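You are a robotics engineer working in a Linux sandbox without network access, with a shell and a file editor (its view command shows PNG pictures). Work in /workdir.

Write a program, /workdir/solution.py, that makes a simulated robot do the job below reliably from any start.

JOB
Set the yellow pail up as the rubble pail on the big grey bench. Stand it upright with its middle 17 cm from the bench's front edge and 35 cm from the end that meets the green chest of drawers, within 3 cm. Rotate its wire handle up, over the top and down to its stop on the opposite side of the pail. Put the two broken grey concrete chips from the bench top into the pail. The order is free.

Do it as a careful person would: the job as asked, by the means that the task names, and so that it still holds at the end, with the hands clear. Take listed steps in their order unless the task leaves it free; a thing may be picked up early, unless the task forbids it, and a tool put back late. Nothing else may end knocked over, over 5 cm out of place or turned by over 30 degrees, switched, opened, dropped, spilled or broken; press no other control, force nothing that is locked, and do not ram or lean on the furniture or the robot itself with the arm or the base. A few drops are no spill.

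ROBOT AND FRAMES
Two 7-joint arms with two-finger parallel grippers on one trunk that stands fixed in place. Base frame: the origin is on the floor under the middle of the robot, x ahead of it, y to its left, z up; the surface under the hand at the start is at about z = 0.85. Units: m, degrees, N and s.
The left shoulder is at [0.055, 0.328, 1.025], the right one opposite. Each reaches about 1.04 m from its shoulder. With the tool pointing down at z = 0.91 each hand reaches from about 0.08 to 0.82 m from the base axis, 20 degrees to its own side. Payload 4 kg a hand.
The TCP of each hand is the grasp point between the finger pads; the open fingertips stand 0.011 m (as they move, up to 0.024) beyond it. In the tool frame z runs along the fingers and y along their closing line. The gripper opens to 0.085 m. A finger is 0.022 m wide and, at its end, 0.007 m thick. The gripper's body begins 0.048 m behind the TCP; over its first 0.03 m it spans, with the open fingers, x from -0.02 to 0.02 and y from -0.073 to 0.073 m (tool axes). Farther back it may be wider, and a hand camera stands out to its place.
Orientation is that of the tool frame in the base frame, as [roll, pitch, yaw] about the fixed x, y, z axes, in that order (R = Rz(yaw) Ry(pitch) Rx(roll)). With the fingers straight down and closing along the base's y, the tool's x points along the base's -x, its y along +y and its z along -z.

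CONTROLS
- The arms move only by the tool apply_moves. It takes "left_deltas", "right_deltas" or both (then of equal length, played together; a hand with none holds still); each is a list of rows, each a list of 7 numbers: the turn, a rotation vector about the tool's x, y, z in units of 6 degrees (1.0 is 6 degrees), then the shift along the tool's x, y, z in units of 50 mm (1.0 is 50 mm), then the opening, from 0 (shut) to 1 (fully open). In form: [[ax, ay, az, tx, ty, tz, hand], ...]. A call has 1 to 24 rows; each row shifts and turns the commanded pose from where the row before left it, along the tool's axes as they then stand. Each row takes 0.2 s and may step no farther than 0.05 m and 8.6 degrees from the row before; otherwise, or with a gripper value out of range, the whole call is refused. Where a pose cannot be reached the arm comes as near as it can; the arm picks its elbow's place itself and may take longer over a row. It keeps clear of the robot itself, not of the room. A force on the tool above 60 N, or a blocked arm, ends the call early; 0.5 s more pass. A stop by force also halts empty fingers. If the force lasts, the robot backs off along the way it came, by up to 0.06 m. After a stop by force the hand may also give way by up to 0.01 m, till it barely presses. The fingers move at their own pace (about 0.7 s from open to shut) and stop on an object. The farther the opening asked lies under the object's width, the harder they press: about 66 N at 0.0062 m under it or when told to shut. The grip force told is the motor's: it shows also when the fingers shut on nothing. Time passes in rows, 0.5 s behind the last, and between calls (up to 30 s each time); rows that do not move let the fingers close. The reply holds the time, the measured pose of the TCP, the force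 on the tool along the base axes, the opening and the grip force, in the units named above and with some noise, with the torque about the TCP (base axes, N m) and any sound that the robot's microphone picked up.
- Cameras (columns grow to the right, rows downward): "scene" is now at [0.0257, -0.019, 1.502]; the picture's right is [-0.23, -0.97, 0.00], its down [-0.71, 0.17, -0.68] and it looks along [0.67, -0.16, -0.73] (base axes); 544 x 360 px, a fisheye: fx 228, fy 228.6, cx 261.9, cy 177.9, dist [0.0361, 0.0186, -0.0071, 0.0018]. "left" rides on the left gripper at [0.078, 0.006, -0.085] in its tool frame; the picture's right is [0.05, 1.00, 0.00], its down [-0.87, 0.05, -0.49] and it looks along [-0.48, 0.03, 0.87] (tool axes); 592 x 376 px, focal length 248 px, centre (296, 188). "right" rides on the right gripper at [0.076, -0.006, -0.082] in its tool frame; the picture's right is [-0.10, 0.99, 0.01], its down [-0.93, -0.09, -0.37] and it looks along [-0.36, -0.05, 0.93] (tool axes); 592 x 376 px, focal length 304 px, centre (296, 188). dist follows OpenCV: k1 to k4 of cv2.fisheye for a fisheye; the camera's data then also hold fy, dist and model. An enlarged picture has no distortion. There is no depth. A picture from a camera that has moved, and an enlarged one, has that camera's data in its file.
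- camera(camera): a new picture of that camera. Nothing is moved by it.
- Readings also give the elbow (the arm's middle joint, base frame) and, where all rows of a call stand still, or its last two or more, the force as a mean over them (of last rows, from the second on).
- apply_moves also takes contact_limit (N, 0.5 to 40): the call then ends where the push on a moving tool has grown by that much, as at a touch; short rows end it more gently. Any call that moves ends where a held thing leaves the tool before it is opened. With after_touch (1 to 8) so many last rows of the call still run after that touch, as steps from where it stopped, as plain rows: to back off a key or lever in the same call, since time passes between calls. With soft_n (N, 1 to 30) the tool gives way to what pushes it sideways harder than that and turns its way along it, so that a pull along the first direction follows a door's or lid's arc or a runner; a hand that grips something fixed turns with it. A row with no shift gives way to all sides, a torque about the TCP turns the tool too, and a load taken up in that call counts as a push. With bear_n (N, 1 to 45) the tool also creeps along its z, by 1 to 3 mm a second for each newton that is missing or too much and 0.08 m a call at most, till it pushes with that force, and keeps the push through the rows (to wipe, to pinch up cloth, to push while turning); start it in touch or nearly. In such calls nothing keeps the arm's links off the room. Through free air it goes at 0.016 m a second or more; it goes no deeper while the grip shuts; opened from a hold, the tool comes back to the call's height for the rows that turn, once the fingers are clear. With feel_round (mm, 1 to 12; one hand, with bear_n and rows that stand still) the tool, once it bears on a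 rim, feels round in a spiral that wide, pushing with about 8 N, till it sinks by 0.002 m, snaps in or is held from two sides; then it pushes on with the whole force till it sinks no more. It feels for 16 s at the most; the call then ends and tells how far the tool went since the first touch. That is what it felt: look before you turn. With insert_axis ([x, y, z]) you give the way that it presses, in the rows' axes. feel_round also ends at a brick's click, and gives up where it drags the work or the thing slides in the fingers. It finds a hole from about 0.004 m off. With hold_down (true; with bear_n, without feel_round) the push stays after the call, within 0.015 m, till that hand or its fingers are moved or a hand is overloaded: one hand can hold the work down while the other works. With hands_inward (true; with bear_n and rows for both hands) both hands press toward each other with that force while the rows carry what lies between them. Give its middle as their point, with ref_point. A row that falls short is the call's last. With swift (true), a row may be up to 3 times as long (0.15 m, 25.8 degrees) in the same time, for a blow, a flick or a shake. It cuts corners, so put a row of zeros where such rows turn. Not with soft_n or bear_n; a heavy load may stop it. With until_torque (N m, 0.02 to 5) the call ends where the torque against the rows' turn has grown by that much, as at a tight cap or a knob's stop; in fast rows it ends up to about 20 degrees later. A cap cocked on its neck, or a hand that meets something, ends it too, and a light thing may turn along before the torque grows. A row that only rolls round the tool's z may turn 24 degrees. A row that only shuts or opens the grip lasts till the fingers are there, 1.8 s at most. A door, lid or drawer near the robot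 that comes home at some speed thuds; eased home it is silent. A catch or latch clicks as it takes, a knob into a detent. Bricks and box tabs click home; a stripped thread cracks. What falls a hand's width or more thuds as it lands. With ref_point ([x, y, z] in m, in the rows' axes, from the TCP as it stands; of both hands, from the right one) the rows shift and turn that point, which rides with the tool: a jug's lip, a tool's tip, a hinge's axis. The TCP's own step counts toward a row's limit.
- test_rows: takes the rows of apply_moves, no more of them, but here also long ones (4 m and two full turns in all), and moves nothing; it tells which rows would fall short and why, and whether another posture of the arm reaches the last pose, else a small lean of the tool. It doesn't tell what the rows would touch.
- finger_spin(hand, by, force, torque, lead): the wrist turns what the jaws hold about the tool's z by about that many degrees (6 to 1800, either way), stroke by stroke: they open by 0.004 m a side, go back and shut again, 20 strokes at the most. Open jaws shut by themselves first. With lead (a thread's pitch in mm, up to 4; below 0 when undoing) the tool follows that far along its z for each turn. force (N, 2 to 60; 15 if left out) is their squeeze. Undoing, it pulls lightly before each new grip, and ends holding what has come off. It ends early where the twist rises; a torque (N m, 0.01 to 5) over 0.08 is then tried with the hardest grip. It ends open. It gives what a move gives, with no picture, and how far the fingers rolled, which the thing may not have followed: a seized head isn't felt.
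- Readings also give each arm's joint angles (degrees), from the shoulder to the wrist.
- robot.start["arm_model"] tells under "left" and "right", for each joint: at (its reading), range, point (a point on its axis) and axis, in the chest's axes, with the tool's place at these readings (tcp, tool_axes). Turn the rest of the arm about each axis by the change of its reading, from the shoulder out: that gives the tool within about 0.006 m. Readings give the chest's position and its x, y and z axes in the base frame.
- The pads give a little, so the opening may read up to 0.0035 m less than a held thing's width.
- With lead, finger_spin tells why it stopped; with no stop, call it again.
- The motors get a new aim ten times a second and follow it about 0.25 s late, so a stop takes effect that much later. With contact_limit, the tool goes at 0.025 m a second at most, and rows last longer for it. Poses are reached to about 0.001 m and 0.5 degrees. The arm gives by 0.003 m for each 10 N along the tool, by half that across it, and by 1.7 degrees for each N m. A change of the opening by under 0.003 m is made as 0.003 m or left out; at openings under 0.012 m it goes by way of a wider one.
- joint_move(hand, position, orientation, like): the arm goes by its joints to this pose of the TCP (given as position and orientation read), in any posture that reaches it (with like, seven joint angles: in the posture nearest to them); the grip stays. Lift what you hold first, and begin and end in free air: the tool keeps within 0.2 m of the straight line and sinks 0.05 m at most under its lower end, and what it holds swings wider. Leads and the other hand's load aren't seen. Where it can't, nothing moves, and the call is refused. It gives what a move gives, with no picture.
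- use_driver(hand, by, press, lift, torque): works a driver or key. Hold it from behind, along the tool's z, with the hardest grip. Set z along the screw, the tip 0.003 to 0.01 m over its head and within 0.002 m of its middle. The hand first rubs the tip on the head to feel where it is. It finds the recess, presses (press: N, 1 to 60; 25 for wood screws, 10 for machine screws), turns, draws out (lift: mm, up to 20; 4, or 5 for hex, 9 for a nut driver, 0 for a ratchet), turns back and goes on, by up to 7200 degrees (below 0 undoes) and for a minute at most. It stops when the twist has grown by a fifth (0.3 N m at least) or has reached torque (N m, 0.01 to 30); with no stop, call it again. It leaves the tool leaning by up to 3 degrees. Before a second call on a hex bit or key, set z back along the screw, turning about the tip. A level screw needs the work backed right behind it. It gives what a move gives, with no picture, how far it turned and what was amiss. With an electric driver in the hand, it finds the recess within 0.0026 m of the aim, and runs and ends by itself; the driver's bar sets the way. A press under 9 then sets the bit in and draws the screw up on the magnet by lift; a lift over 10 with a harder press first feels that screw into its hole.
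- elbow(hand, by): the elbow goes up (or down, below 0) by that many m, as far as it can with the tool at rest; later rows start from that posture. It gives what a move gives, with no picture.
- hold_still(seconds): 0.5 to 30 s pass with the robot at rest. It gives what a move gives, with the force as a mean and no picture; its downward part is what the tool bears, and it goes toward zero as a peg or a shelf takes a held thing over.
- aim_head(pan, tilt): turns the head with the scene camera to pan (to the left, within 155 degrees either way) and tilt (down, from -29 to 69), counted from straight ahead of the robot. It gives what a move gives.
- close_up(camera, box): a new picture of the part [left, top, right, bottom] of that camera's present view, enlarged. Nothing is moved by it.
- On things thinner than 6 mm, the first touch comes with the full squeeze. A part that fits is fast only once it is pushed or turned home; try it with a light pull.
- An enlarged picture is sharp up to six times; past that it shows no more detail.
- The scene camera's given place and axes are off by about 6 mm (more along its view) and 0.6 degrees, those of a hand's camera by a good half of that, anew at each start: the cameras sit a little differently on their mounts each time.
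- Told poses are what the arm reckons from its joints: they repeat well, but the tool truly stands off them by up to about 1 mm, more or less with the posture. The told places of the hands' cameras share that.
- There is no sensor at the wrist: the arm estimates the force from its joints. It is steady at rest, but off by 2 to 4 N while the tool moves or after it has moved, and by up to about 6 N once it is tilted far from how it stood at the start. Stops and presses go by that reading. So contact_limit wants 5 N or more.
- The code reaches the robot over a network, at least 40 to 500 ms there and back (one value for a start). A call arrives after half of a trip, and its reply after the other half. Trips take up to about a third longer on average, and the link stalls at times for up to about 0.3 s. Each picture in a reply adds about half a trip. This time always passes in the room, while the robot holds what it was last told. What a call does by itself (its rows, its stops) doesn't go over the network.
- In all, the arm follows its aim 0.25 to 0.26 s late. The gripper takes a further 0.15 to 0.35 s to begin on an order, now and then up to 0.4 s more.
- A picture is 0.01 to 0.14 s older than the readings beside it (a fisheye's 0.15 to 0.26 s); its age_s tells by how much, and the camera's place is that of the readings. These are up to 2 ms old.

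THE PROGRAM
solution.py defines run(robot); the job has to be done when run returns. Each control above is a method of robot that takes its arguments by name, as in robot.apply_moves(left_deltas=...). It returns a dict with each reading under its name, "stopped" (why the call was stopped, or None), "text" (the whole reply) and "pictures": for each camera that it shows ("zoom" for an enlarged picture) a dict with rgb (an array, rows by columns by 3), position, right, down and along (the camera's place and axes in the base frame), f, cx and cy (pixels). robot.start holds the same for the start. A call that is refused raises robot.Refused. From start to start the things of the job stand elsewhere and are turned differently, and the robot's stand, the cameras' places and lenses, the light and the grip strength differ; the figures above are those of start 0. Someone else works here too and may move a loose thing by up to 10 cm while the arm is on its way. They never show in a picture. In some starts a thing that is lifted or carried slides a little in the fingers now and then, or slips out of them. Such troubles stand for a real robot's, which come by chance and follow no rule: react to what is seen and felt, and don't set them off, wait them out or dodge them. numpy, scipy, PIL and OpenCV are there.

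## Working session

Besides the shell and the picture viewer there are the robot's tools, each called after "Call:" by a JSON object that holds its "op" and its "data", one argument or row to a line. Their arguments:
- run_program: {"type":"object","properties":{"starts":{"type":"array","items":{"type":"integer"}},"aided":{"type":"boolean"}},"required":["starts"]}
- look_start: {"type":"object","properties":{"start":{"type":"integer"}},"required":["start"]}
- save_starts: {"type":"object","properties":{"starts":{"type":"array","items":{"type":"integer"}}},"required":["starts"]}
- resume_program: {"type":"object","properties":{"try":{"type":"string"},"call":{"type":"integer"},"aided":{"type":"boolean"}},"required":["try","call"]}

Start 0 reads:
clock: 0.0
left_position: [0.374, 0.3354, 1.1301]
left_orientation: [180.0, 0.2, 179.9]
left_contact_force: [0.0, 0.0, 0.0]
left_wrist_torque: [0.0, 0.0, 0.0]
left_width: 0.0853
left_finger_force: 0.0
left_joint angles: [-108.0, -18.9, -79.0, 89.8, -18.6, 93.6, -151.5]
left_elbow: [0.0941, 0.1918, 1.4209]
right_position: [0.4986, -0.3355, 1.1294]
right_orientation: [180.0, 0.0, 179.9]
right_contact_force: [0.0, 0.0, 0.0]
right_wrist_torque: [0.0, 0.0, 0.0]
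right_width: 0.0853
right_finger_force: 0.1
right_joint angles: [134.2, -38.3, 89.9, 72.1, 39.6, 104.0, 147.0]
right_elbow: [0.2472, -0.5051, 1.3589]
chest position: [0.0, -0.0, 1.0249]
chest axes: [[1.0, 0.0, 0.0], [0.0, 1.0, 0.0], [0.0, 0.0, 1.0]]
head pan, tilt: [-13.1, 46.8]
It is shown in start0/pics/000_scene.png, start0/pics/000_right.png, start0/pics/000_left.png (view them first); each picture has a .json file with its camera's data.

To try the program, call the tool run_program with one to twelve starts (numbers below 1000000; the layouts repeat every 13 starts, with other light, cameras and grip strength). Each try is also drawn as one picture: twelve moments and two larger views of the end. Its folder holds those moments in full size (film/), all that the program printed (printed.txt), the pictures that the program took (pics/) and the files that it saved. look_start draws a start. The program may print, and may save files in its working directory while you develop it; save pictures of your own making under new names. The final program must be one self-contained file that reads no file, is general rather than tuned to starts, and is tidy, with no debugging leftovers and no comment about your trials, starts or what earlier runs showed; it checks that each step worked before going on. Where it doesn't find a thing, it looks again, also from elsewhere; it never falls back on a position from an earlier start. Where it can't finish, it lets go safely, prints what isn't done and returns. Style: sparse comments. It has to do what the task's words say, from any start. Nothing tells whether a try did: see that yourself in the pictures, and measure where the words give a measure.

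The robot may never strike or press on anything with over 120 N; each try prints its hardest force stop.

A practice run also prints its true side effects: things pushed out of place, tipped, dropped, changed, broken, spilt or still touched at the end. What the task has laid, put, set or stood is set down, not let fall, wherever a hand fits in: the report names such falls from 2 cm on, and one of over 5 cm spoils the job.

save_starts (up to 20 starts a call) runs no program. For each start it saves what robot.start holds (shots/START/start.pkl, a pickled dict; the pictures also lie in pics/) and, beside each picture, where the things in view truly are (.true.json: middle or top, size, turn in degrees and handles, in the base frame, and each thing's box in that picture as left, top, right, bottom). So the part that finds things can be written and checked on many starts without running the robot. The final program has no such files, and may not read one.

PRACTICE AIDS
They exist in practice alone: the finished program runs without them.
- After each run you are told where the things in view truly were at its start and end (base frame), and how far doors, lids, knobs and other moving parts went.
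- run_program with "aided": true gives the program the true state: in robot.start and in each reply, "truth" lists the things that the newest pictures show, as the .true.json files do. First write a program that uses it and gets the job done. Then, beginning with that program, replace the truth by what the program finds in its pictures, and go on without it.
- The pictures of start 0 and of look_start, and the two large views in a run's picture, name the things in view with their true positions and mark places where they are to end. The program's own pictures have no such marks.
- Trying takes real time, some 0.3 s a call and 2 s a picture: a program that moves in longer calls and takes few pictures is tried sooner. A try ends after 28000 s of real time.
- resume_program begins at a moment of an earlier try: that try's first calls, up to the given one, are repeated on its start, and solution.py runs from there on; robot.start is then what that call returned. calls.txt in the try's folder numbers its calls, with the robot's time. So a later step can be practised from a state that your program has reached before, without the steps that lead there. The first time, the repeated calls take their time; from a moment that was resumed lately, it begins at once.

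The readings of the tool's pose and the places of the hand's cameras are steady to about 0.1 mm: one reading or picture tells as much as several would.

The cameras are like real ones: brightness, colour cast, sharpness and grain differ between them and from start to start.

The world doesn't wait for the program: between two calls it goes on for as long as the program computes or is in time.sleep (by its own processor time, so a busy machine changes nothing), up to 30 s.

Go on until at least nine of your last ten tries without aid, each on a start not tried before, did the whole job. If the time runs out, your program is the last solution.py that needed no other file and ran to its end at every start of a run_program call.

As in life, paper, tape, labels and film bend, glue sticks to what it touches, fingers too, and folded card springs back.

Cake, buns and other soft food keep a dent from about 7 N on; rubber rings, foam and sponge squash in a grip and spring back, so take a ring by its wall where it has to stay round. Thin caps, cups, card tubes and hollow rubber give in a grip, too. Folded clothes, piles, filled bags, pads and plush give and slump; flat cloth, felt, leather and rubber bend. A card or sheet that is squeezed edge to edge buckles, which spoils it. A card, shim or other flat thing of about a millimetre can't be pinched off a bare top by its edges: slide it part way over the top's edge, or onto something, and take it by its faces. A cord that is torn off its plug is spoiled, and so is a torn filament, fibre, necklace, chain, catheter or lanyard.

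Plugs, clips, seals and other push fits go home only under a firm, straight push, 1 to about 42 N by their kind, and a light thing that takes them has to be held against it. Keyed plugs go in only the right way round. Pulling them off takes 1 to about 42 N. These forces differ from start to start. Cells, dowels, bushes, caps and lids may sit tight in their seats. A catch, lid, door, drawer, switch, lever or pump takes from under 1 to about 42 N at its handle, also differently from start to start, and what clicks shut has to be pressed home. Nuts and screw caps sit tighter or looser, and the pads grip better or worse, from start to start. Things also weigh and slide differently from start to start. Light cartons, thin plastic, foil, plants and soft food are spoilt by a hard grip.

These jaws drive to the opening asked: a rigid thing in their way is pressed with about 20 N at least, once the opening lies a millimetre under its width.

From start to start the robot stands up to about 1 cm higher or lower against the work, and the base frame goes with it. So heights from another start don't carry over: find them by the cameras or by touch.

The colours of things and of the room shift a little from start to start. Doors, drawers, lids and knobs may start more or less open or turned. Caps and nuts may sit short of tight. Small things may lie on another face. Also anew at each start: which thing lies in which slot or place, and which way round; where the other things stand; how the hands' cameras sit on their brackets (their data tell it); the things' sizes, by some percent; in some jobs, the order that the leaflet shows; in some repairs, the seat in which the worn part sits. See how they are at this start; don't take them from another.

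```bash
cd /workdir && ls -laR . | head -50 && cat start0/pics/*.json; nproc; free -g; python3 -V; pip list 2>/dev/null | head -50
```

```text
.:
total 16
drwxr-xr-x  4 agent agent 4096 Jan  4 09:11 .
drwxr-xr-x 22 root  root  4096 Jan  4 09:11 ..
drwxr-xr-x  2 agent agent 4096 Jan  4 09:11 pics
drwxr-xr-x  3 agent agent 4096 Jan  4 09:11 start0

./pics:
total 8
drwxr-xr-x 2 agent agent 4096 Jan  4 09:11 .
drwxr-xr-x 4 agent agent 4096 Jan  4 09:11 ..

./start0:
total 12
drwxr-xr-x 3 agent agent 4096 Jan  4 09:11 .
drwxr-xr-x 4 agent agent 4096 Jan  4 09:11 ..
drwxr-xr-x 2 agent agent 4096 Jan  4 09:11 pics

./start0/pics:
total 900
drwxr-xr-x 2 agent agent   4096 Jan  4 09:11 .
drwxr-xr-x 3 agent agent   4096 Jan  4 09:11 ..
-rw-r--r-- 1 agent agent    198 Jan  1  1970 000_left.json
-rw-r--r-- 1 agent agent 311109 Jan  1  1970 000_left.png
-rw-r--r-- 1 agent agent    197 Jan  1  1970 000_right.json
-rw-r--r-- 1 agent agent 300856 Jan  1  1970 000_right.png
-rw-r--r-- 1 agent agent    274 Jan  1  1970 000_scene.json
-rw-r--r-- 1 agent agent 285865 Jan  1  1970 000_scene.png
{"position": [0.2968, 0.3421, 1.2149], "right": [-0.0501, 0.9987, -0.0005], "down": [0.8713, 0.0439, 0.4887], "along": [0.4881, 0.024, -0.8724], "f": 248.2, "cx": 296.0, "cy": 188.0, "age_s": 0.096}{"position": [0.4226, -0.3415, 1.2115], "right": [0.102, 0.9947, -0.0136], "down": [0.9258, -0.0899, 0.3672], "along": [0.364, -0.0501, -0.93], "f": 303.6, "cx": 296.0, "cy": 188.0, "age_s": 0.096}{"position": [0.0257, -0.019, 1.502], "right": [-0.2269, -0.9739, 0.0], "down": [-0.7101, 0.1654, -0.6844], "along": [0.6666, -0.1553, -0.7291], "f": 228.0, "cx": 261.9, "cy": 177.9, "fy": 228.6, "dist": [0.0361, 0.0186, -0.0071, 0.0018], "model": "fisheye", "age_s": 0.244}2
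               total        used        free      shared  buff/cache   available
Mem:               3           0           3           0           0           3
Swap:              0           0           0
Python 3.13.15
```

View /workdir/start0/pics/000_scene.png

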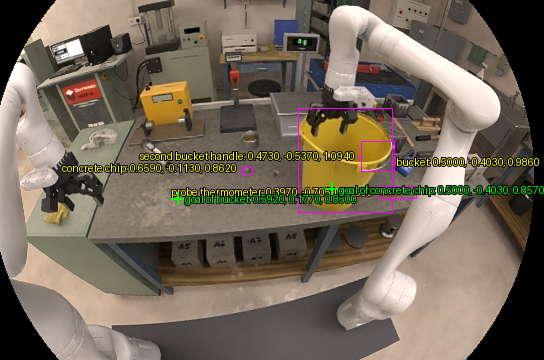

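View /workdir/start0/pics/000_right.png

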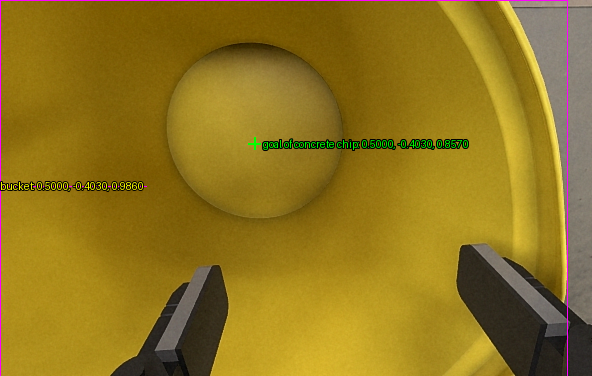

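View /workdir/start0/pics/000_left.png

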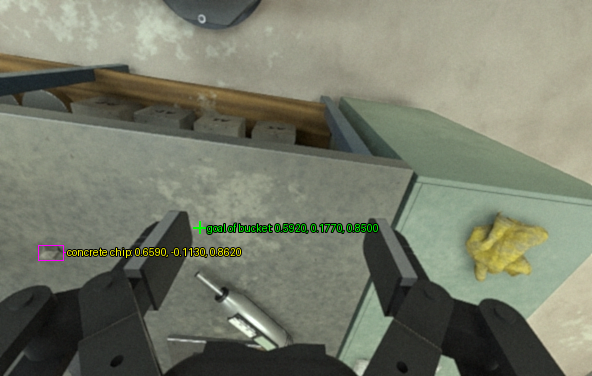

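Call:
{"op": "save_starts", "data": {
  "starts": [0,1,2,3,4,5,6,7,8,9,10,11,12]
}}

```text
shots/0: start.pkl, pics/000_scene.true.json, pics/000_right.true.json, pics/000_left.true.json
shots/1: start.pkl, pics/000_scene.true.json, pics/000_right.true.json, pics/000_left.true.json
shots/2: start.pkl, pics/000_scene.true.json, pics/000_right.true.json, pics/000_left.true.json
shots/3: start.pkl, pics/000_scene.true.json, pics/000_right.true.json, pics/000_left.true.json
shots/4: start.pkl, pics/000_scene.true.json, pics/000_right.true.json, pics/000_left.true.json
shots/5: start.pkl, pics/000_scene.true.json, pics/000_right.true.json, pics/000_left.true.json
shots/6: start.pkl, pics/000_scene.true.json, pics/000_right.true.json, pics/000_left.true.json
shots/7: start.pkl, pics/000_scene.true.json, pics/000_right.true.json, pics/000_left.true.json
shots/8: start.pkl, pics/000_scene.true.json, pics/000_right.true.json, pics/000_left.true.json
shots/9: start.pkl, pics/000_scene.true.json, pics/000_right.true.json, pics/000_left.true.json
shots/10: start.pkl, pics/000_scene.true.json, pics/000_right.true.json, pics/000_left.true.json
shots/11: start.pkl, pics/000_scene.true.json, pics/000_right.true.json, pics/000_left.true.json
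shots/12: start.pkl, pics/000_scene.true.json, pics/000_right.true.json, pics/000_left.true.json
```

Call:
{"op": "look_start", "data": {
  "start": 1
}}

```text
clock: 0.0
left_position: [0.374, 0.335, 1.1291]
left_orientation: [180.0, 0.1, -180.0]
left_contact_force: [0.0, 0.0, 0.0]
left_wrist_torque: [0.0, 0.0, 0.0]
left_width: 0.0851
left_finger_force: 0.0
left_joint angles: [108.7, -32.8, 66.9, 92.8, 30.4, 99.8, 140.1]
left_elbow: [0.1401, 0.5378, 1.382]
right_position: [0.499, -0.3353, 1.1293]
right_orientation: [-180.0, 0.1, -180.0]
right_contact_force: [0.0, 0.0, 0.0]
right_wrist_torque: [0.0, 0.0, 0.0]
right_width: 0.0851
right_finger_force: 0.0
right_joint angles: [39.1, 25.0, 66.6, 72.1, -23.0, 96.8, -157.5]
right_elbow: [0.208, -0.222, 1.4039]
chest position: [-0.0, 0.0001, 1.0246]
chest axes: [[1.0, 0.0, 0.0], [0.0, 1.0, 0.0], [0.0, 0.0, 1.0]]
head pan, tilt: [5.1, 25.3]
pictures: runs/002_start1/pics/000_scene.png, runs/002_start1/pics/000_right.png, runs/002_start1/pics/000_left.png
```

```bash
cd /workdir && ls -R shots/0; for i in 0 1 2; do for c in scene right left; do echo $i $c; cat shots/$i/pics/000_$c.true.json; echo; done; done; python3 -c "
import pickle
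d=pickle.load(open('shots/0/start.pkl','rb'))
for k,v in d.items():
    if k=='pictures':
        for c,p in v.items(): print(c,{a:(b if a!='rgb' else b.shape) for a,b in p.items()})
    else: print(k,repr(v))
"; python3 -c "import cv2,scipy,numpy,PIL;print(cv2.__version__,scipy.__version__,numpy.__version__)"; python3 -c "import matplotlib"; python3 -c "import torch"; python3 -c "import sklearn"
```

```text
shots/0:
pics
start.pkl

shots/0/pics:
000_left.json
000_left.png
000_left.true.json
000_right.json
000_right.png
000_right.true.json
000_scene.json
000_scene.png
000_scene.true.json
0 scene
{"time_s": 0.0, "things": [{"name": "bucket", "centre": [0.5, -0.403, 0.986], "size": [0.287, 0.283, 0.272], "yaw": -12.0, "tilt": 0, "foot_top_z": [0.85, 1.122], "box": [298, 108, 392, 212]}, {"name": "second bucket handle", "centre": [0.473, -0.537, 1.094], "handles": [[0.47, -0.55, 1.094]], "moves": "turns", "axis": [0.98, -0.2, 0.0], "pivot": [0.5, -0.403, 1.101], "now": 93.0, "shut_open": [93.0, -93.0], "box": [361, 141, 394, 171]}, {"name": "concrete chip", "centre": [0.659, -0.113, 0.862], "size": [0.039, 0.031, 0.025], "yaw": 96.0, "tilt": 0, "foot_top_z": [0.85, 0.875], "box": [243, 167, 252, 174]}, {"name": "probe thermometer", "centre": [0.397, -0.705, 0.86], "size": [0.22, 0.036, 0.02], "yaw": -107.0, "tilt": 0, "foot_top_z": [0.85, 0.87], "box": [379, 186, 416, 198]}]}
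0 right
{"time_s": 0.0, "things": [{"name": "bucket", "centre": [0.5, -0.403, 0.986], "size": [0.287, 0.283, 0.272], "yaw": -12.0, "tilt": 0, "foot_top_z": [0.85, 1.122], "box": [0, 0, 567, 376]}, {"name": "second bucket handle", "centre": [0.473, -0.537, 1.094], "handles": [[0.47, -0.55, 1.094]], "moves": "turns", "axis": [0.98, -0.2, 0.0], "pivot": [0.5, -0.403, 1.101], "now": 93.0, "shut_open": [93.0, -93.0]}, {"name": "concrete chip", "centre": [0.659, -0.113, 0.862], "size": [0.039, 0.031, 0.025], "yaw": 96.0, "tilt": 0, "foot_top_z": [0.85, 0.875]}, {"name": "probe thermometer", "centre": [0.397, -0.705, 0.86], "size": [0.22, 0.036, 0.02], "yaw": -107.0, "tilt": 0, "foot_top_z": [0.85, 0.87]}]}
0 left
{"time_s": 0.0, "things": [{"name": "bucket", "centre": [0.5, -0.403, 0.986], "size": [0.287, 0.283, 0.272], "yaw": -12.0, "tilt": 0, "foot_top_z": [0.85, 1.122]}, {"name": "second bucket handle", "centre": [0.473, -0.537, 1.094], "handles": [[0.47, -0.55, 1.094]], "moves": "turns", "axis": [0.98, -0.2, 0.0], "pivot": [0.5, -0.403, 1.101], "now": 93.0, "shut_open": [93.0, -93.0]}, {"name": "concrete chip", "centre": [0.659, -0.113, 0.862], "size": [0.039, 0.031, 0.025], "yaw": 96.0, "tilt": 0, "foot_top_z": [0.85, 0.875], "box": [38, 245, 63, 260]}, {"name": "probe thermometer", "centre": [0.397, -0.705, 0.86], "size": [0.22, 0.036, 0.02], "yaw": -107.0, "tilt": 0, "foot_top_z": [0.85, 0.87]}]}
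1 scene
{"time_s": 0.0, "things": [{"name": "bucket", "centre": [0.649, -0.175, 0.981], "size": [0.28, 0.276, 0.265], "yaw": -15.0, "tilt": 0, "foot_top_z": [0.848, 1.114], "box": [296, 198, 390, 302]}, {"name": "second bucket handle", "centre": [0.615, -0.303, 1.087], "handles": [[0.612, -0.316, 1.086]], "moves": "turns", "axis": [0.97, -0.26, 0.0], "pivot": [0.649, -0.175, 1.094], "now": 93.0, "shut_open": [93.0, -93.0], "box": [340, 225, 394, 260]}, {"name": "concrete chip", "centre": [0.829, 0.058, 0.862], "size": [0.043, 0.034, 0.027], "yaw": -108.0, "tilt": 0, "foot_top_z": [0.848, 0.875], "box": [270, 240, 280, 249]}, {"name": "concrete chip", "centre": [0.674, -0.006, 0.861], "size": [0.036, 0.03, 0.025], "yaw": 11.0, "tilt": 0, "foot_top_z": [0.848, 0.874], "box": [285, 268, 293, 276]}, {"name": "probe thermometer", "centre": [0.513, -0.592, 0.858], "size": [0.22, 0.036, 0.02], "yaw": -141.0, "tilt": 0, "foot_top_z": [0.848, 0.868], "box": [411, 267, 477, 327]}, {"name": "rebound hammer plunger", "centre": [0.697, 0.362, 0.874], "moves": "slides", "axis": [0.55, 0.83, 0.0], "now": -0.0, "shut_open": [0.0, 0.06], "box": [192, 252, 205, 264]}, {"name": "mould of fresh concrete", "centre": [0.839, -0.462, 0.905], "size": [0.144, 0.144, 0.113], "yaw": -83.0, "tilt": 0, "foot_top_z": [0.848, 0.961], "box": [378, 216, 413, 258]}]}
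1 right
{"time_s": 0.0, "things": [{"name": "bucket", "centre": [0.649, -0.175, 0.981], "size": [0.28, 0.276, 0.265], "yaw": -15.0, "tilt": 0, "foot_top_z": [0.848, 1.114], "box": [361, 163, 592, 376]}, {"name": "second bucket handle", "centre": [0.615, -0.303, 1.087], "handles": [[0.612, -0.316, 1.086]], "moves": "turns", "axis": [0.97, -0.26, 0.0], "pivot": [0.649, -0.175, 1.094], "now": 93.0, "shut_open": [93.0, -93.0], "box": [353, 235, 592, 376]}, {"name": "concrete chip", "centre": [0.829, 0.058, 0.862], "size": [0.043, 0.034, 0.027], "yaw": -108.0, "tilt": 0, "foot_top_z": [0.848, 0.875]}, {"name": "concrete chip", "centre": [0.674, -0.006, 0.861], "size": [0.036, 0.03, 0.025], "yaw": 11.0, "tilt": 0, "foot_top_z": [0.848, 0.874]}, {"name": "probe thermometer", "centre": [0.513, -0.592, 0.858], "size": [0.22, 0.036, 0.02], "yaw": -141.0, "tilt": 0, "foot_top_z": [0.848, 0.868], "box": [44, 113, 196, 234]}, {"name": "rebound hammer plunger", "centre": [0.697, 0.362, 0.874], "moves": "slides", "axis": [0.55, 0.83, 0.0], "now": -0.0, "shut_open": [0.0, 0.06]}, {"name": "mould of fresh concrete", "centre": [0.839, -0.462, 0.905], "size": [0.144, 0.144, 0.113], "yaw": -83.0, "tilt": 0, "foot_top_z": [0.848, 0.961], "box": [217, 302, 307, 376]}]}
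1 left
{"time_s": 0.0, "things": [{"name": "bucket", "centre": [0.649, -0.175, 0.981], "size": [0.28, 0.276, 0.265], "yaw": -15.0, "tilt": 0, "foot_top_z": [0.848, 1.114], "box": [0, 241, 72, 372]}, {"name": "second bucket handle", "centre": [0.615, -0.303, 1.087], "handles": [[0.612, -0.316, 1.086]], "moves": "turns", "axis": [0.97, -0.26, 0.0], "pivot": [0.649, -0.175, 1.094], "now": 93.0, "shut_open": [93.0, -93.0]}, {"name": "concrete chip", "centre": [0.829, 0.058, 0.862], "size": [0.043, 0.034, 0.027], "yaw": -108.0, "tilt": 0, "foot_top_z": [0.848, 0.875]}, {"name": "concrete chip", "centre": [0.674, -0.006, 0.861], "size": [0.036, 0.03, 0.025], "yaw": 11.0, "tilt": 0, "foot_top_z": [0.848, 0.874], "box": [97, 296, 118, 316]}, {"name": "probe thermometer", "centre": [0.513, -0.592, 0.858], "size": [0.22, 0.036, 0.02], "yaw": -141.0, "tilt": 0, "foot_top_z": [0.848, 0.868]}, {"name": "rebound hammer plunger", "centre": [0.697, 0.362, 0.874], "moves": "slides", "axis": [0.55, 0.83, 0.0], "now": -0.0, "shut_open": [0.0, 0.06], "box": [299, 316, 337, 342]}, {"name": "mould of fresh concrete", "centre": [0.839, -0.462, 0.905], "size": [0.144, 0.144, 0.113], "yaw": -83.0, "tilt": 0, "foot_top_z": [0.848, 0.961]}]}
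2 scene
{"time_s": 0.0, "things": [{"name": "bucket", "centre": [0.501, -0.317, 0.987], "size": [0.299, 0.295, 0.283], "yaw": 176.0, "tilt": 0, "foot_top_z": [0.846, 1.129], "box": [345, 69, 460, 195]}, {"name": "second bucket handle", "centre": [0.511, -0.176, 1.1], "handles": [[0.512, -0.162, 1.099]], "moves": "turns", "axis": [-1.0, 0.07, 0.0], "pivot": [0.501, -0.317, 1.108], "now": 93.0, "shut_open": [93.0, -93.0], "box": [344, 88, 421, 154]}, {"name": "concrete chip", "centre": [0.661, -0.131, 0.857], "size": [0.031, 0.026, 0.022], "yaw": 178.0, "tilt": 0, "foot_top_z": [0.846, 0.868]}, {"name": "rebound hammer plunger", "centre": [0.681, 0.352, 0.871], "moves": "slides", "axis": [0.88, 0.47, 0.0], "now": -0.0, "shut_open": [0.0, 0.06], "box": [195, 120, 203, 134]}]}
2 right
{"time_s": 0.0, "things": [{"name": "bucket", "centre": [0.501, -0.317, 0.987], "size": [0.299, 0.295, 0.283], "yaw": 176.0, "tilt": 0, "foot_top_z": [0.846, 1.129], "box": [0, 0, 592, 376]}, {"name": "second bucket handle", "centre": [0.511, -0.176, 1.1], "handles": [[0.512, -0.162, 1.099]], "moves": "turns", "axis": [-1.0, 0.07, 0.0], "pivot": [0.501, -0.317, 1.108], "now": 93.0, "shut_open": [93.0, -93.0]}, {"name": "concrete chip", "centre": [0.661, -0.131, 0.857], "size": [0.031, 0.026, 0.022], "yaw": 178.0, "tilt": 0, "foot_top_z": [0.846, 0.868]}, {"name": "rebound hammer plunger", "centre": [0.681, 0.352, 0.871], "moves": "slides", "axis": [0.88, 0.47, 0.0], "now": -0.0, "shut_open": [0.0, 0.06]}]}
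2 left
{"time_s": 0.0, "things": [{"name": "bucket", "centre": [0.501, -0.317, 0.987], "size": [0.299, 0.295, 0.283], "yaw": 176.0, "tilt": 0, "foot_top_z": [0.846, 1.129], "box": [0, 192, 16, 251]}, {"name": "second bucket handle", "centre": [0.511, -0.176, 1.1], "handles": [[0.512, -0.162, 1.099]], "moves": "turns", "axis": [-1.0, 0.07, 0.0], "pivot": [0.501, -0.317, 1.108], "now": 93.0, "shut_open": [93.0, -93.0]}, {"name": "concrete chip", "centre": [0.661, -0.131, 0.857], "size": [0.031, 0.026, 0.022], "yaw": 178.0, "tilt": 0, "foot_top_z": [0.846, 0.868], "box": [67, 271, 86, 284]}, {"name": "rebound hammer plunger", "centre": [0.681, 0.352, 0.871], "moves": "slides", "axis": [0.88, 0.47, 0.0], "now": -0.0, "shut_open": [0.0, 0.06], "box": [305, 284, 328, 315]}]}
stopped None
text 'clock: 0.0\nleft_position: [0.374, 0.3354, 1.1301]\nleft_orientation: [180.0, 0.2, 179.9]\nleft_contact_force: [0.0, 0.0, 0.0]\nleft_wrist_torque: [0.0, 0.0, 0.0]\nleft_width: 0.0853\nleft_finger_force: 0.0\nleft_joint angles: [-108.0, -18.9, -79.0, 89.8, -18.6, 93.6, -151.5]\nleft_elbow: [0.0941, 0.1918, 1.4209]\nright_position: [0.4986, -0.3355, 1.1294]\nright_orientation: [180.0, 0.0, 179.9]\nright_contact_force: [0.0, 0.0, 0.0]\nright_wrist_torque: [0.0, 0.0, 0.0]\nright_width: 0.0853\nright_finger_force: 0.1\nright_joint angles: [134.2, -38.3, 89.9, 72.1, 39.6, 104.0, 147.0]\nright_elbow: [0.2472, -0.5051, 1.3589]\nchest position: [0.0, -0.0, 1.0249]\nchest axes: [[1.0, 0.0, 0.0], [0.0, 1.0, 0.0], [0.0, 0.0, 1.0]]\nhead pan, tilt: [-13.1, 46.8]'
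clock 0.0
left_position [0.374, 0.3354, 1.1301]
left_orientation [180.0, 0.2, 179.9]
left_contact_force [0.0, 0.0, 0.0]
left_wrist_torque [0.0, 0.0, 0.0]
left_width 0.0853
left_finger_force 0.0
left_joint angles [-108.0, -18.9, -79.0, 89.8, -18.6, 93.6, -151.5]
left_elbow [0.0941, 0.1918, 1.4209]
right_position [0.4986, -0.3355, 1.1294]
right_orientation [180.0, 0.0, 179.9]
right_contact_force [0.0, 0.0, 0.0]
right_wrist_torque [0.0, 0.0, 0.0]
right_width 0.0853
right_finger_force 0.1
right_joint angles [134.2, -38.3, 89.9, 72.1, 39.6, 104.0, 147.0]
right_elbow [0.2472, -0.5051, 1.3589]
chest position [0.0, -0.0, 1.0249]
chest axes [[1.0, 0.0, 0.0], [0.0, 1.0, 0.0], [0.0, 0.0, 1.0]]
head pan, tilt [-13.1, 46.8]
scene {'position': array([ 0.0257, -0.019 ,  1.502 ]), 'right': array([-0.2269, -0.9739,  0.    ]), 'down': array([-0.7101,  0.1654, -0.6844]), 'along': array([ 0.6666, -0.1553, -0.7291]), 'f': 228.0, 'cx': 261.9, 'cy': 177.9, 'fy': 228.6, 'dist': array([ 0.0361,  0.0186, -0.0071,  0.0018]), 'model': 'fisheye', 'age_s': 0.244, 'rgb': (360, 544, 3)}
right {'position': array([ 0.4226, -0.3415,  1.2115]), 'right': array([ 0.102 ,  0.9947, -0.0136]), 'down': array([ 0.9258, -0.0899,  0.3672]), 'along': array([ 0.364 , -0.0501, -0.93  ]), 'f': 303.6, 'cx': 296.0, 'cy': 188.0, 'age_s': 0.096, 'rgb': (376, 592, 3)}
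left {'position': array([0.2968, 0.3421, 1.2149]), 'right': array([-5.010e-02,  9.987e-01, -5.000e-04]), 'down': array([0.8713, 0.0439, 0.4887]), 'along': array([ 0.4881,  0.024 , -0.8724]), 'f': 248.2, 'cx': 296.0, 'cy': 188.0, 'age_s': 0.096, 'rgb': (376, 592, 3)}
arm_model {'left': {'at': [-107.99, -18.86, -78.95, 89.77, -18.65, 93.59, -151.55], 'range': [[-175.0, 175.0], [-126.0, 126.0], [-175.0, 175.0], [2.0, 145.0], [-175.0, 175.0], [-117.0, 117.0], [-175.0, 175.0]], 'point': [[0.06, 0.33, -0.1284], [0.0549, 0.3283, 0.0], [0.0698, 0.2617, 0.1991], [0.0938, 0.1917, 0.3961], [0.2798, 0.2854, 0.4078], [0.3729, 0.3355, 0.4148], [0.3736, 0.3353, 0.2473]], 'axis': [[0.0, 0.0, -1.0], [-0.9511, -0.3089, 0.0], [0.0999, -0.3075, 0.9463], [-0.4691, 0.8241, 0.3173], [0.8779, 0.4744, 0.0657], [-0.4753, 0.8798, -0.0018], [0.0036, -0.0001, -1.0]], 'slides': [False, False, False, False, False, False, False], 'tcp': [0.3741, 0.3353, 0.1053], 'tool_axes': [[-1.0, 0.0012, -0.0036], [0.0012, 1.0, -0.0001], [0.0036, -0.0001, -1.0]]}, 'right': {'at': [134.17, -38.27, 89.92, 72.14, 39.63, 104.01, 147.0], 'range': [[-175.0, 175.0], [-126.0, 126.0], [-175.0, 175.0], [2.0, 145.0], [-175.0, 175.0], [-117.0, 117.0], [-175.0, 175.0]], 'point': [[0.06, -0.33, -0.1284], [0.0639, -0.3263, 0.0], [0.1592, -0.4153, 0.1652], [0.2465, -0.5052, 0.3343], [0.4128, -0.3916, 0.3886], [0.4989, -0.3356, 0.4142], [0.4987, -0.3354, 0.2467]], 'axis': [[0.0, 0.0, 1.0], [-0.7173, -0.6968, 0.0], [-0.4315, 0.4443, -0.7851], [-0.548, 0.5623, 0.6193], [-0.8144, -0.5276, -0.2416], [-0.5438, 0.8392, 0.0005], [0.0006, -0.0002, 1.0]], 'slides': [False, False, False, False, False, False, False], 'tcp': [0.4987, -0.3354, 0.1047], 'tool_axes': [[-1.0, 0.0009, 0.0006], [0.0009, 1.0, 0.0002], [-0.0006, 0.0002, -1.0]]}}
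4.12.0 1.16.1 2.3.5Traceback (most recent call last):
  File "<string>", line 1, in <module>
    import matplotlib
ModuleNotFoundError: No module named 'matplotlib'
Traceback (most recent call last):
  File "<string>", line 1, in <module>
    import torch
ModuleNotFoundError: No module named 'torch'
Traceback (most recent call last):
  File "<string>", line 1, in <module>
    import sklearn
ModuleNotFoundError: No module named 'sklearn'
```

View /workdir/runs/002_start1/pics/000_scene.png

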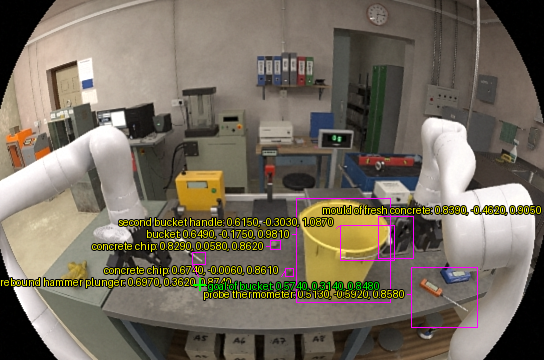

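```bash
cd /workdir && mkdir -p v && cat > mont.py <<'E'
import sys,cv2,numpy as np
def mont(files,out,cols=3,scale=1):
    ims=[cv2.imread(f) if isinstance(f,str) else f for f in files]
    ims=[cv2.resize(i,None,fx=scale,fy=scale,interpolation=cv2.INTER_CUBIC if scale>1 else cv2.INTER_AREA) for i in ims]
    h=max(i.shape[0] for i in ims);w=max(i.shape[1] for i in ims)
    rows=(len(ims)+cols-1)//cols
    M=np.zeros((rows*h,cols*w,3),np.uint8)
    for k,i in enumerate(ims):
        i=i.copy()
        if isinstance(files[k],str): cv2.putText(i,files[k][-34:],(3,12),0,0.4,(0,255,255),1)
        M[k//cols*h:k//cols*h+i.shape[0],k%cols*w:k%cols*w+i.shape[1]]=i
    cv2.imwrite(out,M)
if __name__=='__main__':
    mont(sys.argv[4:],sys.argv[1],int(sys.argv[2]),float(sys.argv[3]))
E
python3 mont.py v/a.png 3 1.2 shots/{0,1,2,3,4,5}/pics/000_scene.png; python3 mont.py v/b.png 3 1.2 shots/{6,7,8,9,10,11,12}/pics/000_scene.png
python3 - <<'E'
import json,pickle
for i in range(13):
    d=pickle.load(open(f'shots/{i}/start.pkl','rb'))
    print(i,d['left_position'],d['right_position'],d['head pan, tilt'],d['left_joint angles'],d['right_joint angles'],[round(d['pictures'][c]['f']) for c in ('scene','left','right')])
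    for t in json.load(open(f'shots/{i}/pics/000_scene.true.json'))['things']:
        t.pop('box',None);print('    ',*t.values())
E
```

```text
0 [0.374, 0.3354, 1.1301] [0.4986, -0.3355, 1.1294] [-13.1, 46.8] [-108.0, -18.9, -79.0, 89.8, -18.6, 93.6, -151.5] [134.2, -38.3, 89.9, 72.1, 39.6, 104.0, 147.0] [228, 248, 304]
     bucket [0.5, -0.403, 0.986] [0.287, 0.283, 0.272] -12.0 0 [0.85, 1.122]
     second bucket handle [0.473, -0.537, 1.094] [[0.47, -0.55, 1.094]] turns [0.98, -0.2, 0.0] [0.5, -0.403, 1.101] 93.0 [93.0, -93.0]
     concrete chip [0.659, -0.113, 0.862] [0.039, 0.031, 0.025] 96.0 0 [0.85, 0.875]
     probe thermometer [0.397, -0.705, 0.86] [0.22, 0.036, 0.02] -107.0 0 [0.85, 0.87]
1 [0.374, 0.335, 1.1291] [0.499, -0.3353, 1.1293] [5.1, 25.3] [108.7, -32.8, 66.9, 92.8, 30.4, 99.8, 140.1] [39.1, 25.0, 66.6, 72.1, -23.0, 96.8, -157.5] [240, 282, 290]
     bucket [0.649, -0.175, 0.981] [0.28, 0.276, 0.265] -15.0 0 [0.848, 1.114]
     second bucket handle [0.615, -0.303, 1.087] [[0.612, -0.316, 1.086]] turns [0.97, -0.26, 0.0] [0.649, -0.175, 1.094] 93.0 [93.0, -93.0]
     concrete chip [0.829, 0.058, 0.862] [0.043, 0.034, 0.027] -108.0 0 [0.848, 0.875]
     concrete chip [0.674, -0.006, 0.861] [0.036, 0.03, 0.025] 11.0 0 [0.848, 0.874]
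     probe thermometer [0.513, -0.592, 0.858] [0.22, 0.036, 0.02] -141.0 0 [0.848, 0.868]
     rebound hammer plunger [0.697, 0.362, 0.874] slides [0.55, 0.83, 0.0] -0.0 [0.0, 0.06]
     mould of fresh concrete [0.839, -0.462, 0.905] [0.144, 0.144, 0.113] -83.0 0 [0.848, 0.961]
2 [0.3735, 0.3353, 1.1291] [0.4992, -0.3357, 1.1297] [-0.1, 56.1] [-108.1, -18.7, -79.3, 89.8, -18.4, 93.5, -151.8] [39.1, 25.0, 66.6, 72.0, -23.0, 96.8, -157.6] [241, 249, 275]
     bucket [0.501, -0.317, 0.987] [0.299, 0.295, 0.283] 176.0 0 [0.846, 1.129]
     second bucket handle [0.511, -0.176, 1.1] [[0.512, -0.162, 1.099]] turns [-1.0, 0.07, 0.0] [0.501, -0.317, 1.108] 93.0 [93.0, -93.0]
     concrete chip [0.661, -0.131, 0.857] [0.031, 0.026, 0.022] 178.0 0 [0.846, 0.868]
     rebound hammer plunger [0.681, 0.352, 0.871] slides [0.88, 0.47, 0.0] -0.0 [0.0, 0.06]
3 [0.3741, 0.3353, 1.1294] [0.374, -0.3355, 1.1294] [-7.3, 55.7] [-109.0, -20.6, -77.5, 89.8, -20.2, 94.4, -149.3] [-109.5, -21.5, -76.7, 89.8, -21.0, 94.9, -148.2] [247, 296, 248]
     bucket [0.613, -0.282, 0.986] [0.292, 0.288, 0.277] -177.0 0 [0.848, 1.125]
     second bucket handle [0.606, -0.144, 1.097] [[0.605, -0.13, 1.096]] turns [-1.0, -0.05, 0.0] [0.613, -0.282, 1.104] 93.0 [93.0, -93.0]
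     concrete chip [0.876, -0.112, 0.861] [0.04, 0.032, 0.025] -153.0 0 [0.848, 0.873]
     concrete chip [0.543, 0.062, 0.86] [0.034, 0.028, 0.024] -123.0 0 [0.848, 0.872]
     rebound hammer plunger [0.726, 0.316, 0.873] slides [0.77, 0.64, 0.0] -0.0 [0.0, 0.06]
4 [0.3743, 0.335, 1.13] [0.3733, -0.3356, 1.1292] [11.1, 64.0] [109.9, -34.2, 65.9, 92.6, 31.5, 100.9, 138.4] [80.3, -7.3, 74.0, 92.9, 7.0, 89.1, 173.4] [257, 251, 308]
     bucket [0.629, -0.333, 0.969] [0.266, 0.262, 0.252] -85.0 0 [0.843, 1.095]
     main bench [0.889, -0.315, 0.843] [1.84, 0.76] -85.0
     second bucket handle [0.503, -0.345, 1.07] [[0.491, -0.346, 1.069]] turns [0.09, -1.0, 0.0] [0.629, -0.333, 1.076] 93.0 [93.0, -93.0]
     concrete chip [0.773, 0.048, 0.856] [0.04, 0.032, 0.025] -75.0 0 [0.843, 0.869]
     concrete chip [0.648, -0.066, 0.855] [0.034, 0.028, 0.024] 48.0 0 [0.843, 0.867]
5 [0.374, 0.3359, 1.13] [0.3736, -0.3354, 1.1293] [1.8, 47.4] [-109.0, -20.6, -77.5, 89.8, -20.2, 94.4, -149.4] [-109.4, -21.5, -76.7, 89.9, -21.0, 94.9, -148.2] [248, 299, 282]
     bucket [0.546, -0.221, 0.989] [0.286, 0.281, 0.271] 84.0 0 [0.853, 1.124]
     concrete chip [0.745, -0.058, 0.866] [0.04, 0.031, 0.025] -21.0 0 [0.853, 0.878]
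     concrete chip [0.558, 0.007, 0.865] [0.034, 0.027, 0.023] 66.0 0 [0.853, 0.877]
     probe thermometer [0.473, -0.635, 0.863] [0.22, 0.036, 0.02] -117.0 0 [0.853, 0.873]
     rebound hammer [0.713, 0.392, 0.88] [0.24, 0.052, 0.054] -40.0 0 [0.853, 0.907]
6 [0.3737, 0.335, 1.1293] [0.3734, -0.3353, 1.1293] [-6.5, 39.9] [106.1, -29.6, 69.0, 92.8, 27.8, 97.8, 144.1] [115.0, -40.0, 61.6, 92.8, 36.0, 105.6, 130.8] [237, 264, 265]
     bucket [0.637, -0.221, 0.982] [0.288, 0.284, 0.273] -178.0 0 [0.845, 1.118]
     second bucket handle [0.632, -0.085, 1.09] [[0.632, -0.071, 1.09]] turns [-1.0, -0.03, 0.0] [0.637, -0.221, 1.097] 93.0 [93.0, -93.0]
     concrete chip [0.831, 0.077, 0.858] [0.042, 0.033, 0.026] -48.0 0 [0.845, 0.871]
     concrete chip [0.63, -0.01, 0.857] [0.036, 0.029, 0.025] 8.0 0 [0.845, 0.87]
     probe thermometer [0.541, -0.592, 0.855] [0.22, 0.036, 0.02] -103.0 0 [0.845, 0.865]
7 [0.3736, 0.3353, 1.1291] [0.3733, -0.3356, 1.1295] [7.1, 43.8] [-109.3, -21.2, -77.1, 89.9, -20.7, 94.7, -148.6] [82.9, -8.4, 75.0, 92.9, 8.2, 89.3, 171.9] [232, 286, 275]
     bucket [0.573, -0.268, 0.986] [0.296, 0.292, 0.28] 88.0 0 [0.846, 1.126]
     concrete chip [0.806, -0.114, 0.859] [0.042, 0.033, 0.026] -176.0 0 [0.846, 0.872]
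     concrete chip [0.487, -0.079, 0.858] [0.036, 0.029, 0.025] 94.0 0 [0.846, 0.871]
     probe thermometer [0.406, -0.666, 0.856] [0.22, 0.036, 0.02] -131.0 0 [0.846, 0.866]
8 [0.3738, 0.3352, 1.1292] [0.3732, -0.3354, 1.1295] [46.7, 56.0] [-107.5, -17.4, -80.6, 89.9, -17.2, 92.9, -153.5] [116.8, -42.0, 60.0, 92.7, 37.4, 107.4, 128.2] [243, 254, 302]
     bucket [0.599, 0.176, 0.979] [0.285, 0.28, 0.269] 109.0 0 [0.844, 1.114]
     concrete chip [0.504, 0.431, 0.857] [0.042, 0.033, 0.026] -32.0 0 [0.844, 0.871]
     concrete chip [0.305, 0.307, 0.857] [0.036, 0.029, 0.025] 28.0 0 [0.844, 0.869]
     mould oil pot [0.615, 0.567, 0.867] [0.08, 0.08, 0.045] -59.0 0 [0.844, 0.889]
9 [0.3739, 0.335, 1.1292] [0.3732, -0.3352, 1.1291] [-4.3, 23.6] [-107.1, -16.4, -81.6, 89.8, -16.3, 92.5, -154.8] [112.6, -37.1, 63.7, 92.9, 33.9, 103.2, 134.3] [242, 279, 286]
     bucket [0.586, -0.307, 0.967] [0.263, 0.259, 0.249] -79.0 0 [0.842, 1.091]
     main bench [0.849, -0.326, 0.842] [1.84, 0.76] -89.0
     second bucket handle [0.464, -0.332, 1.066] [[0.452, -0.334, 1.065]] turns [0.2, -0.98, 0.0] [0.586, -0.307, 1.072] 93.0 [93.0, -93.0]
     concrete chip [0.762, -0.004, 0.855] [0.041, 0.032, 0.025] 79.0 0 [0.842, 0.868]
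     concrete chip [0.641, -0.079, 0.854] [0.034, 0.028, 0.024] -42.0 0 [0.842, 0.866]
     probe thermometer [0.53, -0.673, 0.852] [0.22, 0.036, 0.02] -82.0 0 [0.842, 0.862]
10 [0.3734, 0.3355, 1.1293] [0.374, -0.3351, 1.1292] [6.5, 43.1] [-106.2, -13.5, -84.6, 89.9, -13.4, 91.4, -158.6] [80.4, -7.2, 74.0, 92.9, 6.9, 89.0, 173.4] [243, 266, 256]
     bucket [0.714, -0.25, 0.969] [0.26, 0.256, 0.246] 97.0 0 [0.846, 1.092]
     concrete chip [0.634, -0.033, 0.859] [0.041, 0.032, 0.026] -83.0 0 [0.846, 0.872]
     concrete chip [0.488, 0.087, 0.858] [0.035, 0.029, 0.024] 92.0 0 [0.846, 0.87]
     probe thermometer [0.515, -0.688, 0.856] [0.22, 0.036, 0.02] -112.0 0 [0.846, 0.866]
11 [0.3735, 0.3347, 1.1291] [0.3737, -0.3355, 1.1294] [-8.2, 37.6] [-109.2, -21.2, -77.0, 89.9, -20.8, 94.7, -148.5] [82.9, -8.4, 75.0, 92.9, 8.2, 89.3, 171.9] [242, 282, 245]
     bucket [0.582, -0.282, 0.991] [0.298, 0.293, 0.282] -156.0 0 [0.851, 1.132]
     second bucket handle [0.526, -0.153, 1.104] [[0.52, -0.14, 1.103]] turns [-0.92, -0.4, 0.0] [0.582, -0.282, 1.111] 93.0 [93.0, -93.0]
     concrete chip [0.633, -0.085, 0.862] [0.032, 0.027, 0.022] -23.0 0 [0.851, 0.873]
     rebound hammer plunger [0.633, 0.389, 0.876] slides [0.81, 0.59, 0.0] -0.0 [0.0, 0.06]
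     probe thermometer [0.477, -0.661, 0.861] [0.22, 0.036, 0.02] -113.0 0 [0.851, 0.871]
12 [0.3741, 0.3357, 1.1289] [0.1987, -0.6418, 1.1297] [-23.6, 54.9] [-109.4, -21.3, -76.9, 89.9, -20.9, 94.6, -148.5] [-90.6, 4.9, -26.9, 86.7, 2.2, 89.0, -116.2] [246, 289, 261]
     bucket [0.525, -0.439, 0.979] [0.293, 0.289, 0.278] 166.0 0 [0.84, 1.118]
     main bench [0.822, -0.403, 0.84] [1.84, 0.76] -91.0
     second bucket handle [0.559, -0.304, 1.09] [[0.562, -0.291, 1.089]] turns [-0.97, 0.24, 0.0] [0.525, -0.439, 1.097] 93.0 [93.0, -93.0]
     concrete chip [0.67, -0.013, 0.853] [0.041, 0.032, 0.026] 20.0 0 [0.84, 0.866]
     concrete chip [0.609, 0.006, 0.852] [0.035, 0.029, 0.024] -52.0 0 [0.84, 0.864]
     probe thermometer [0.465, -0.715, 0.85] [0.22, 0.036, 0.02] -91.0 0 [0.84, 0.86]
```

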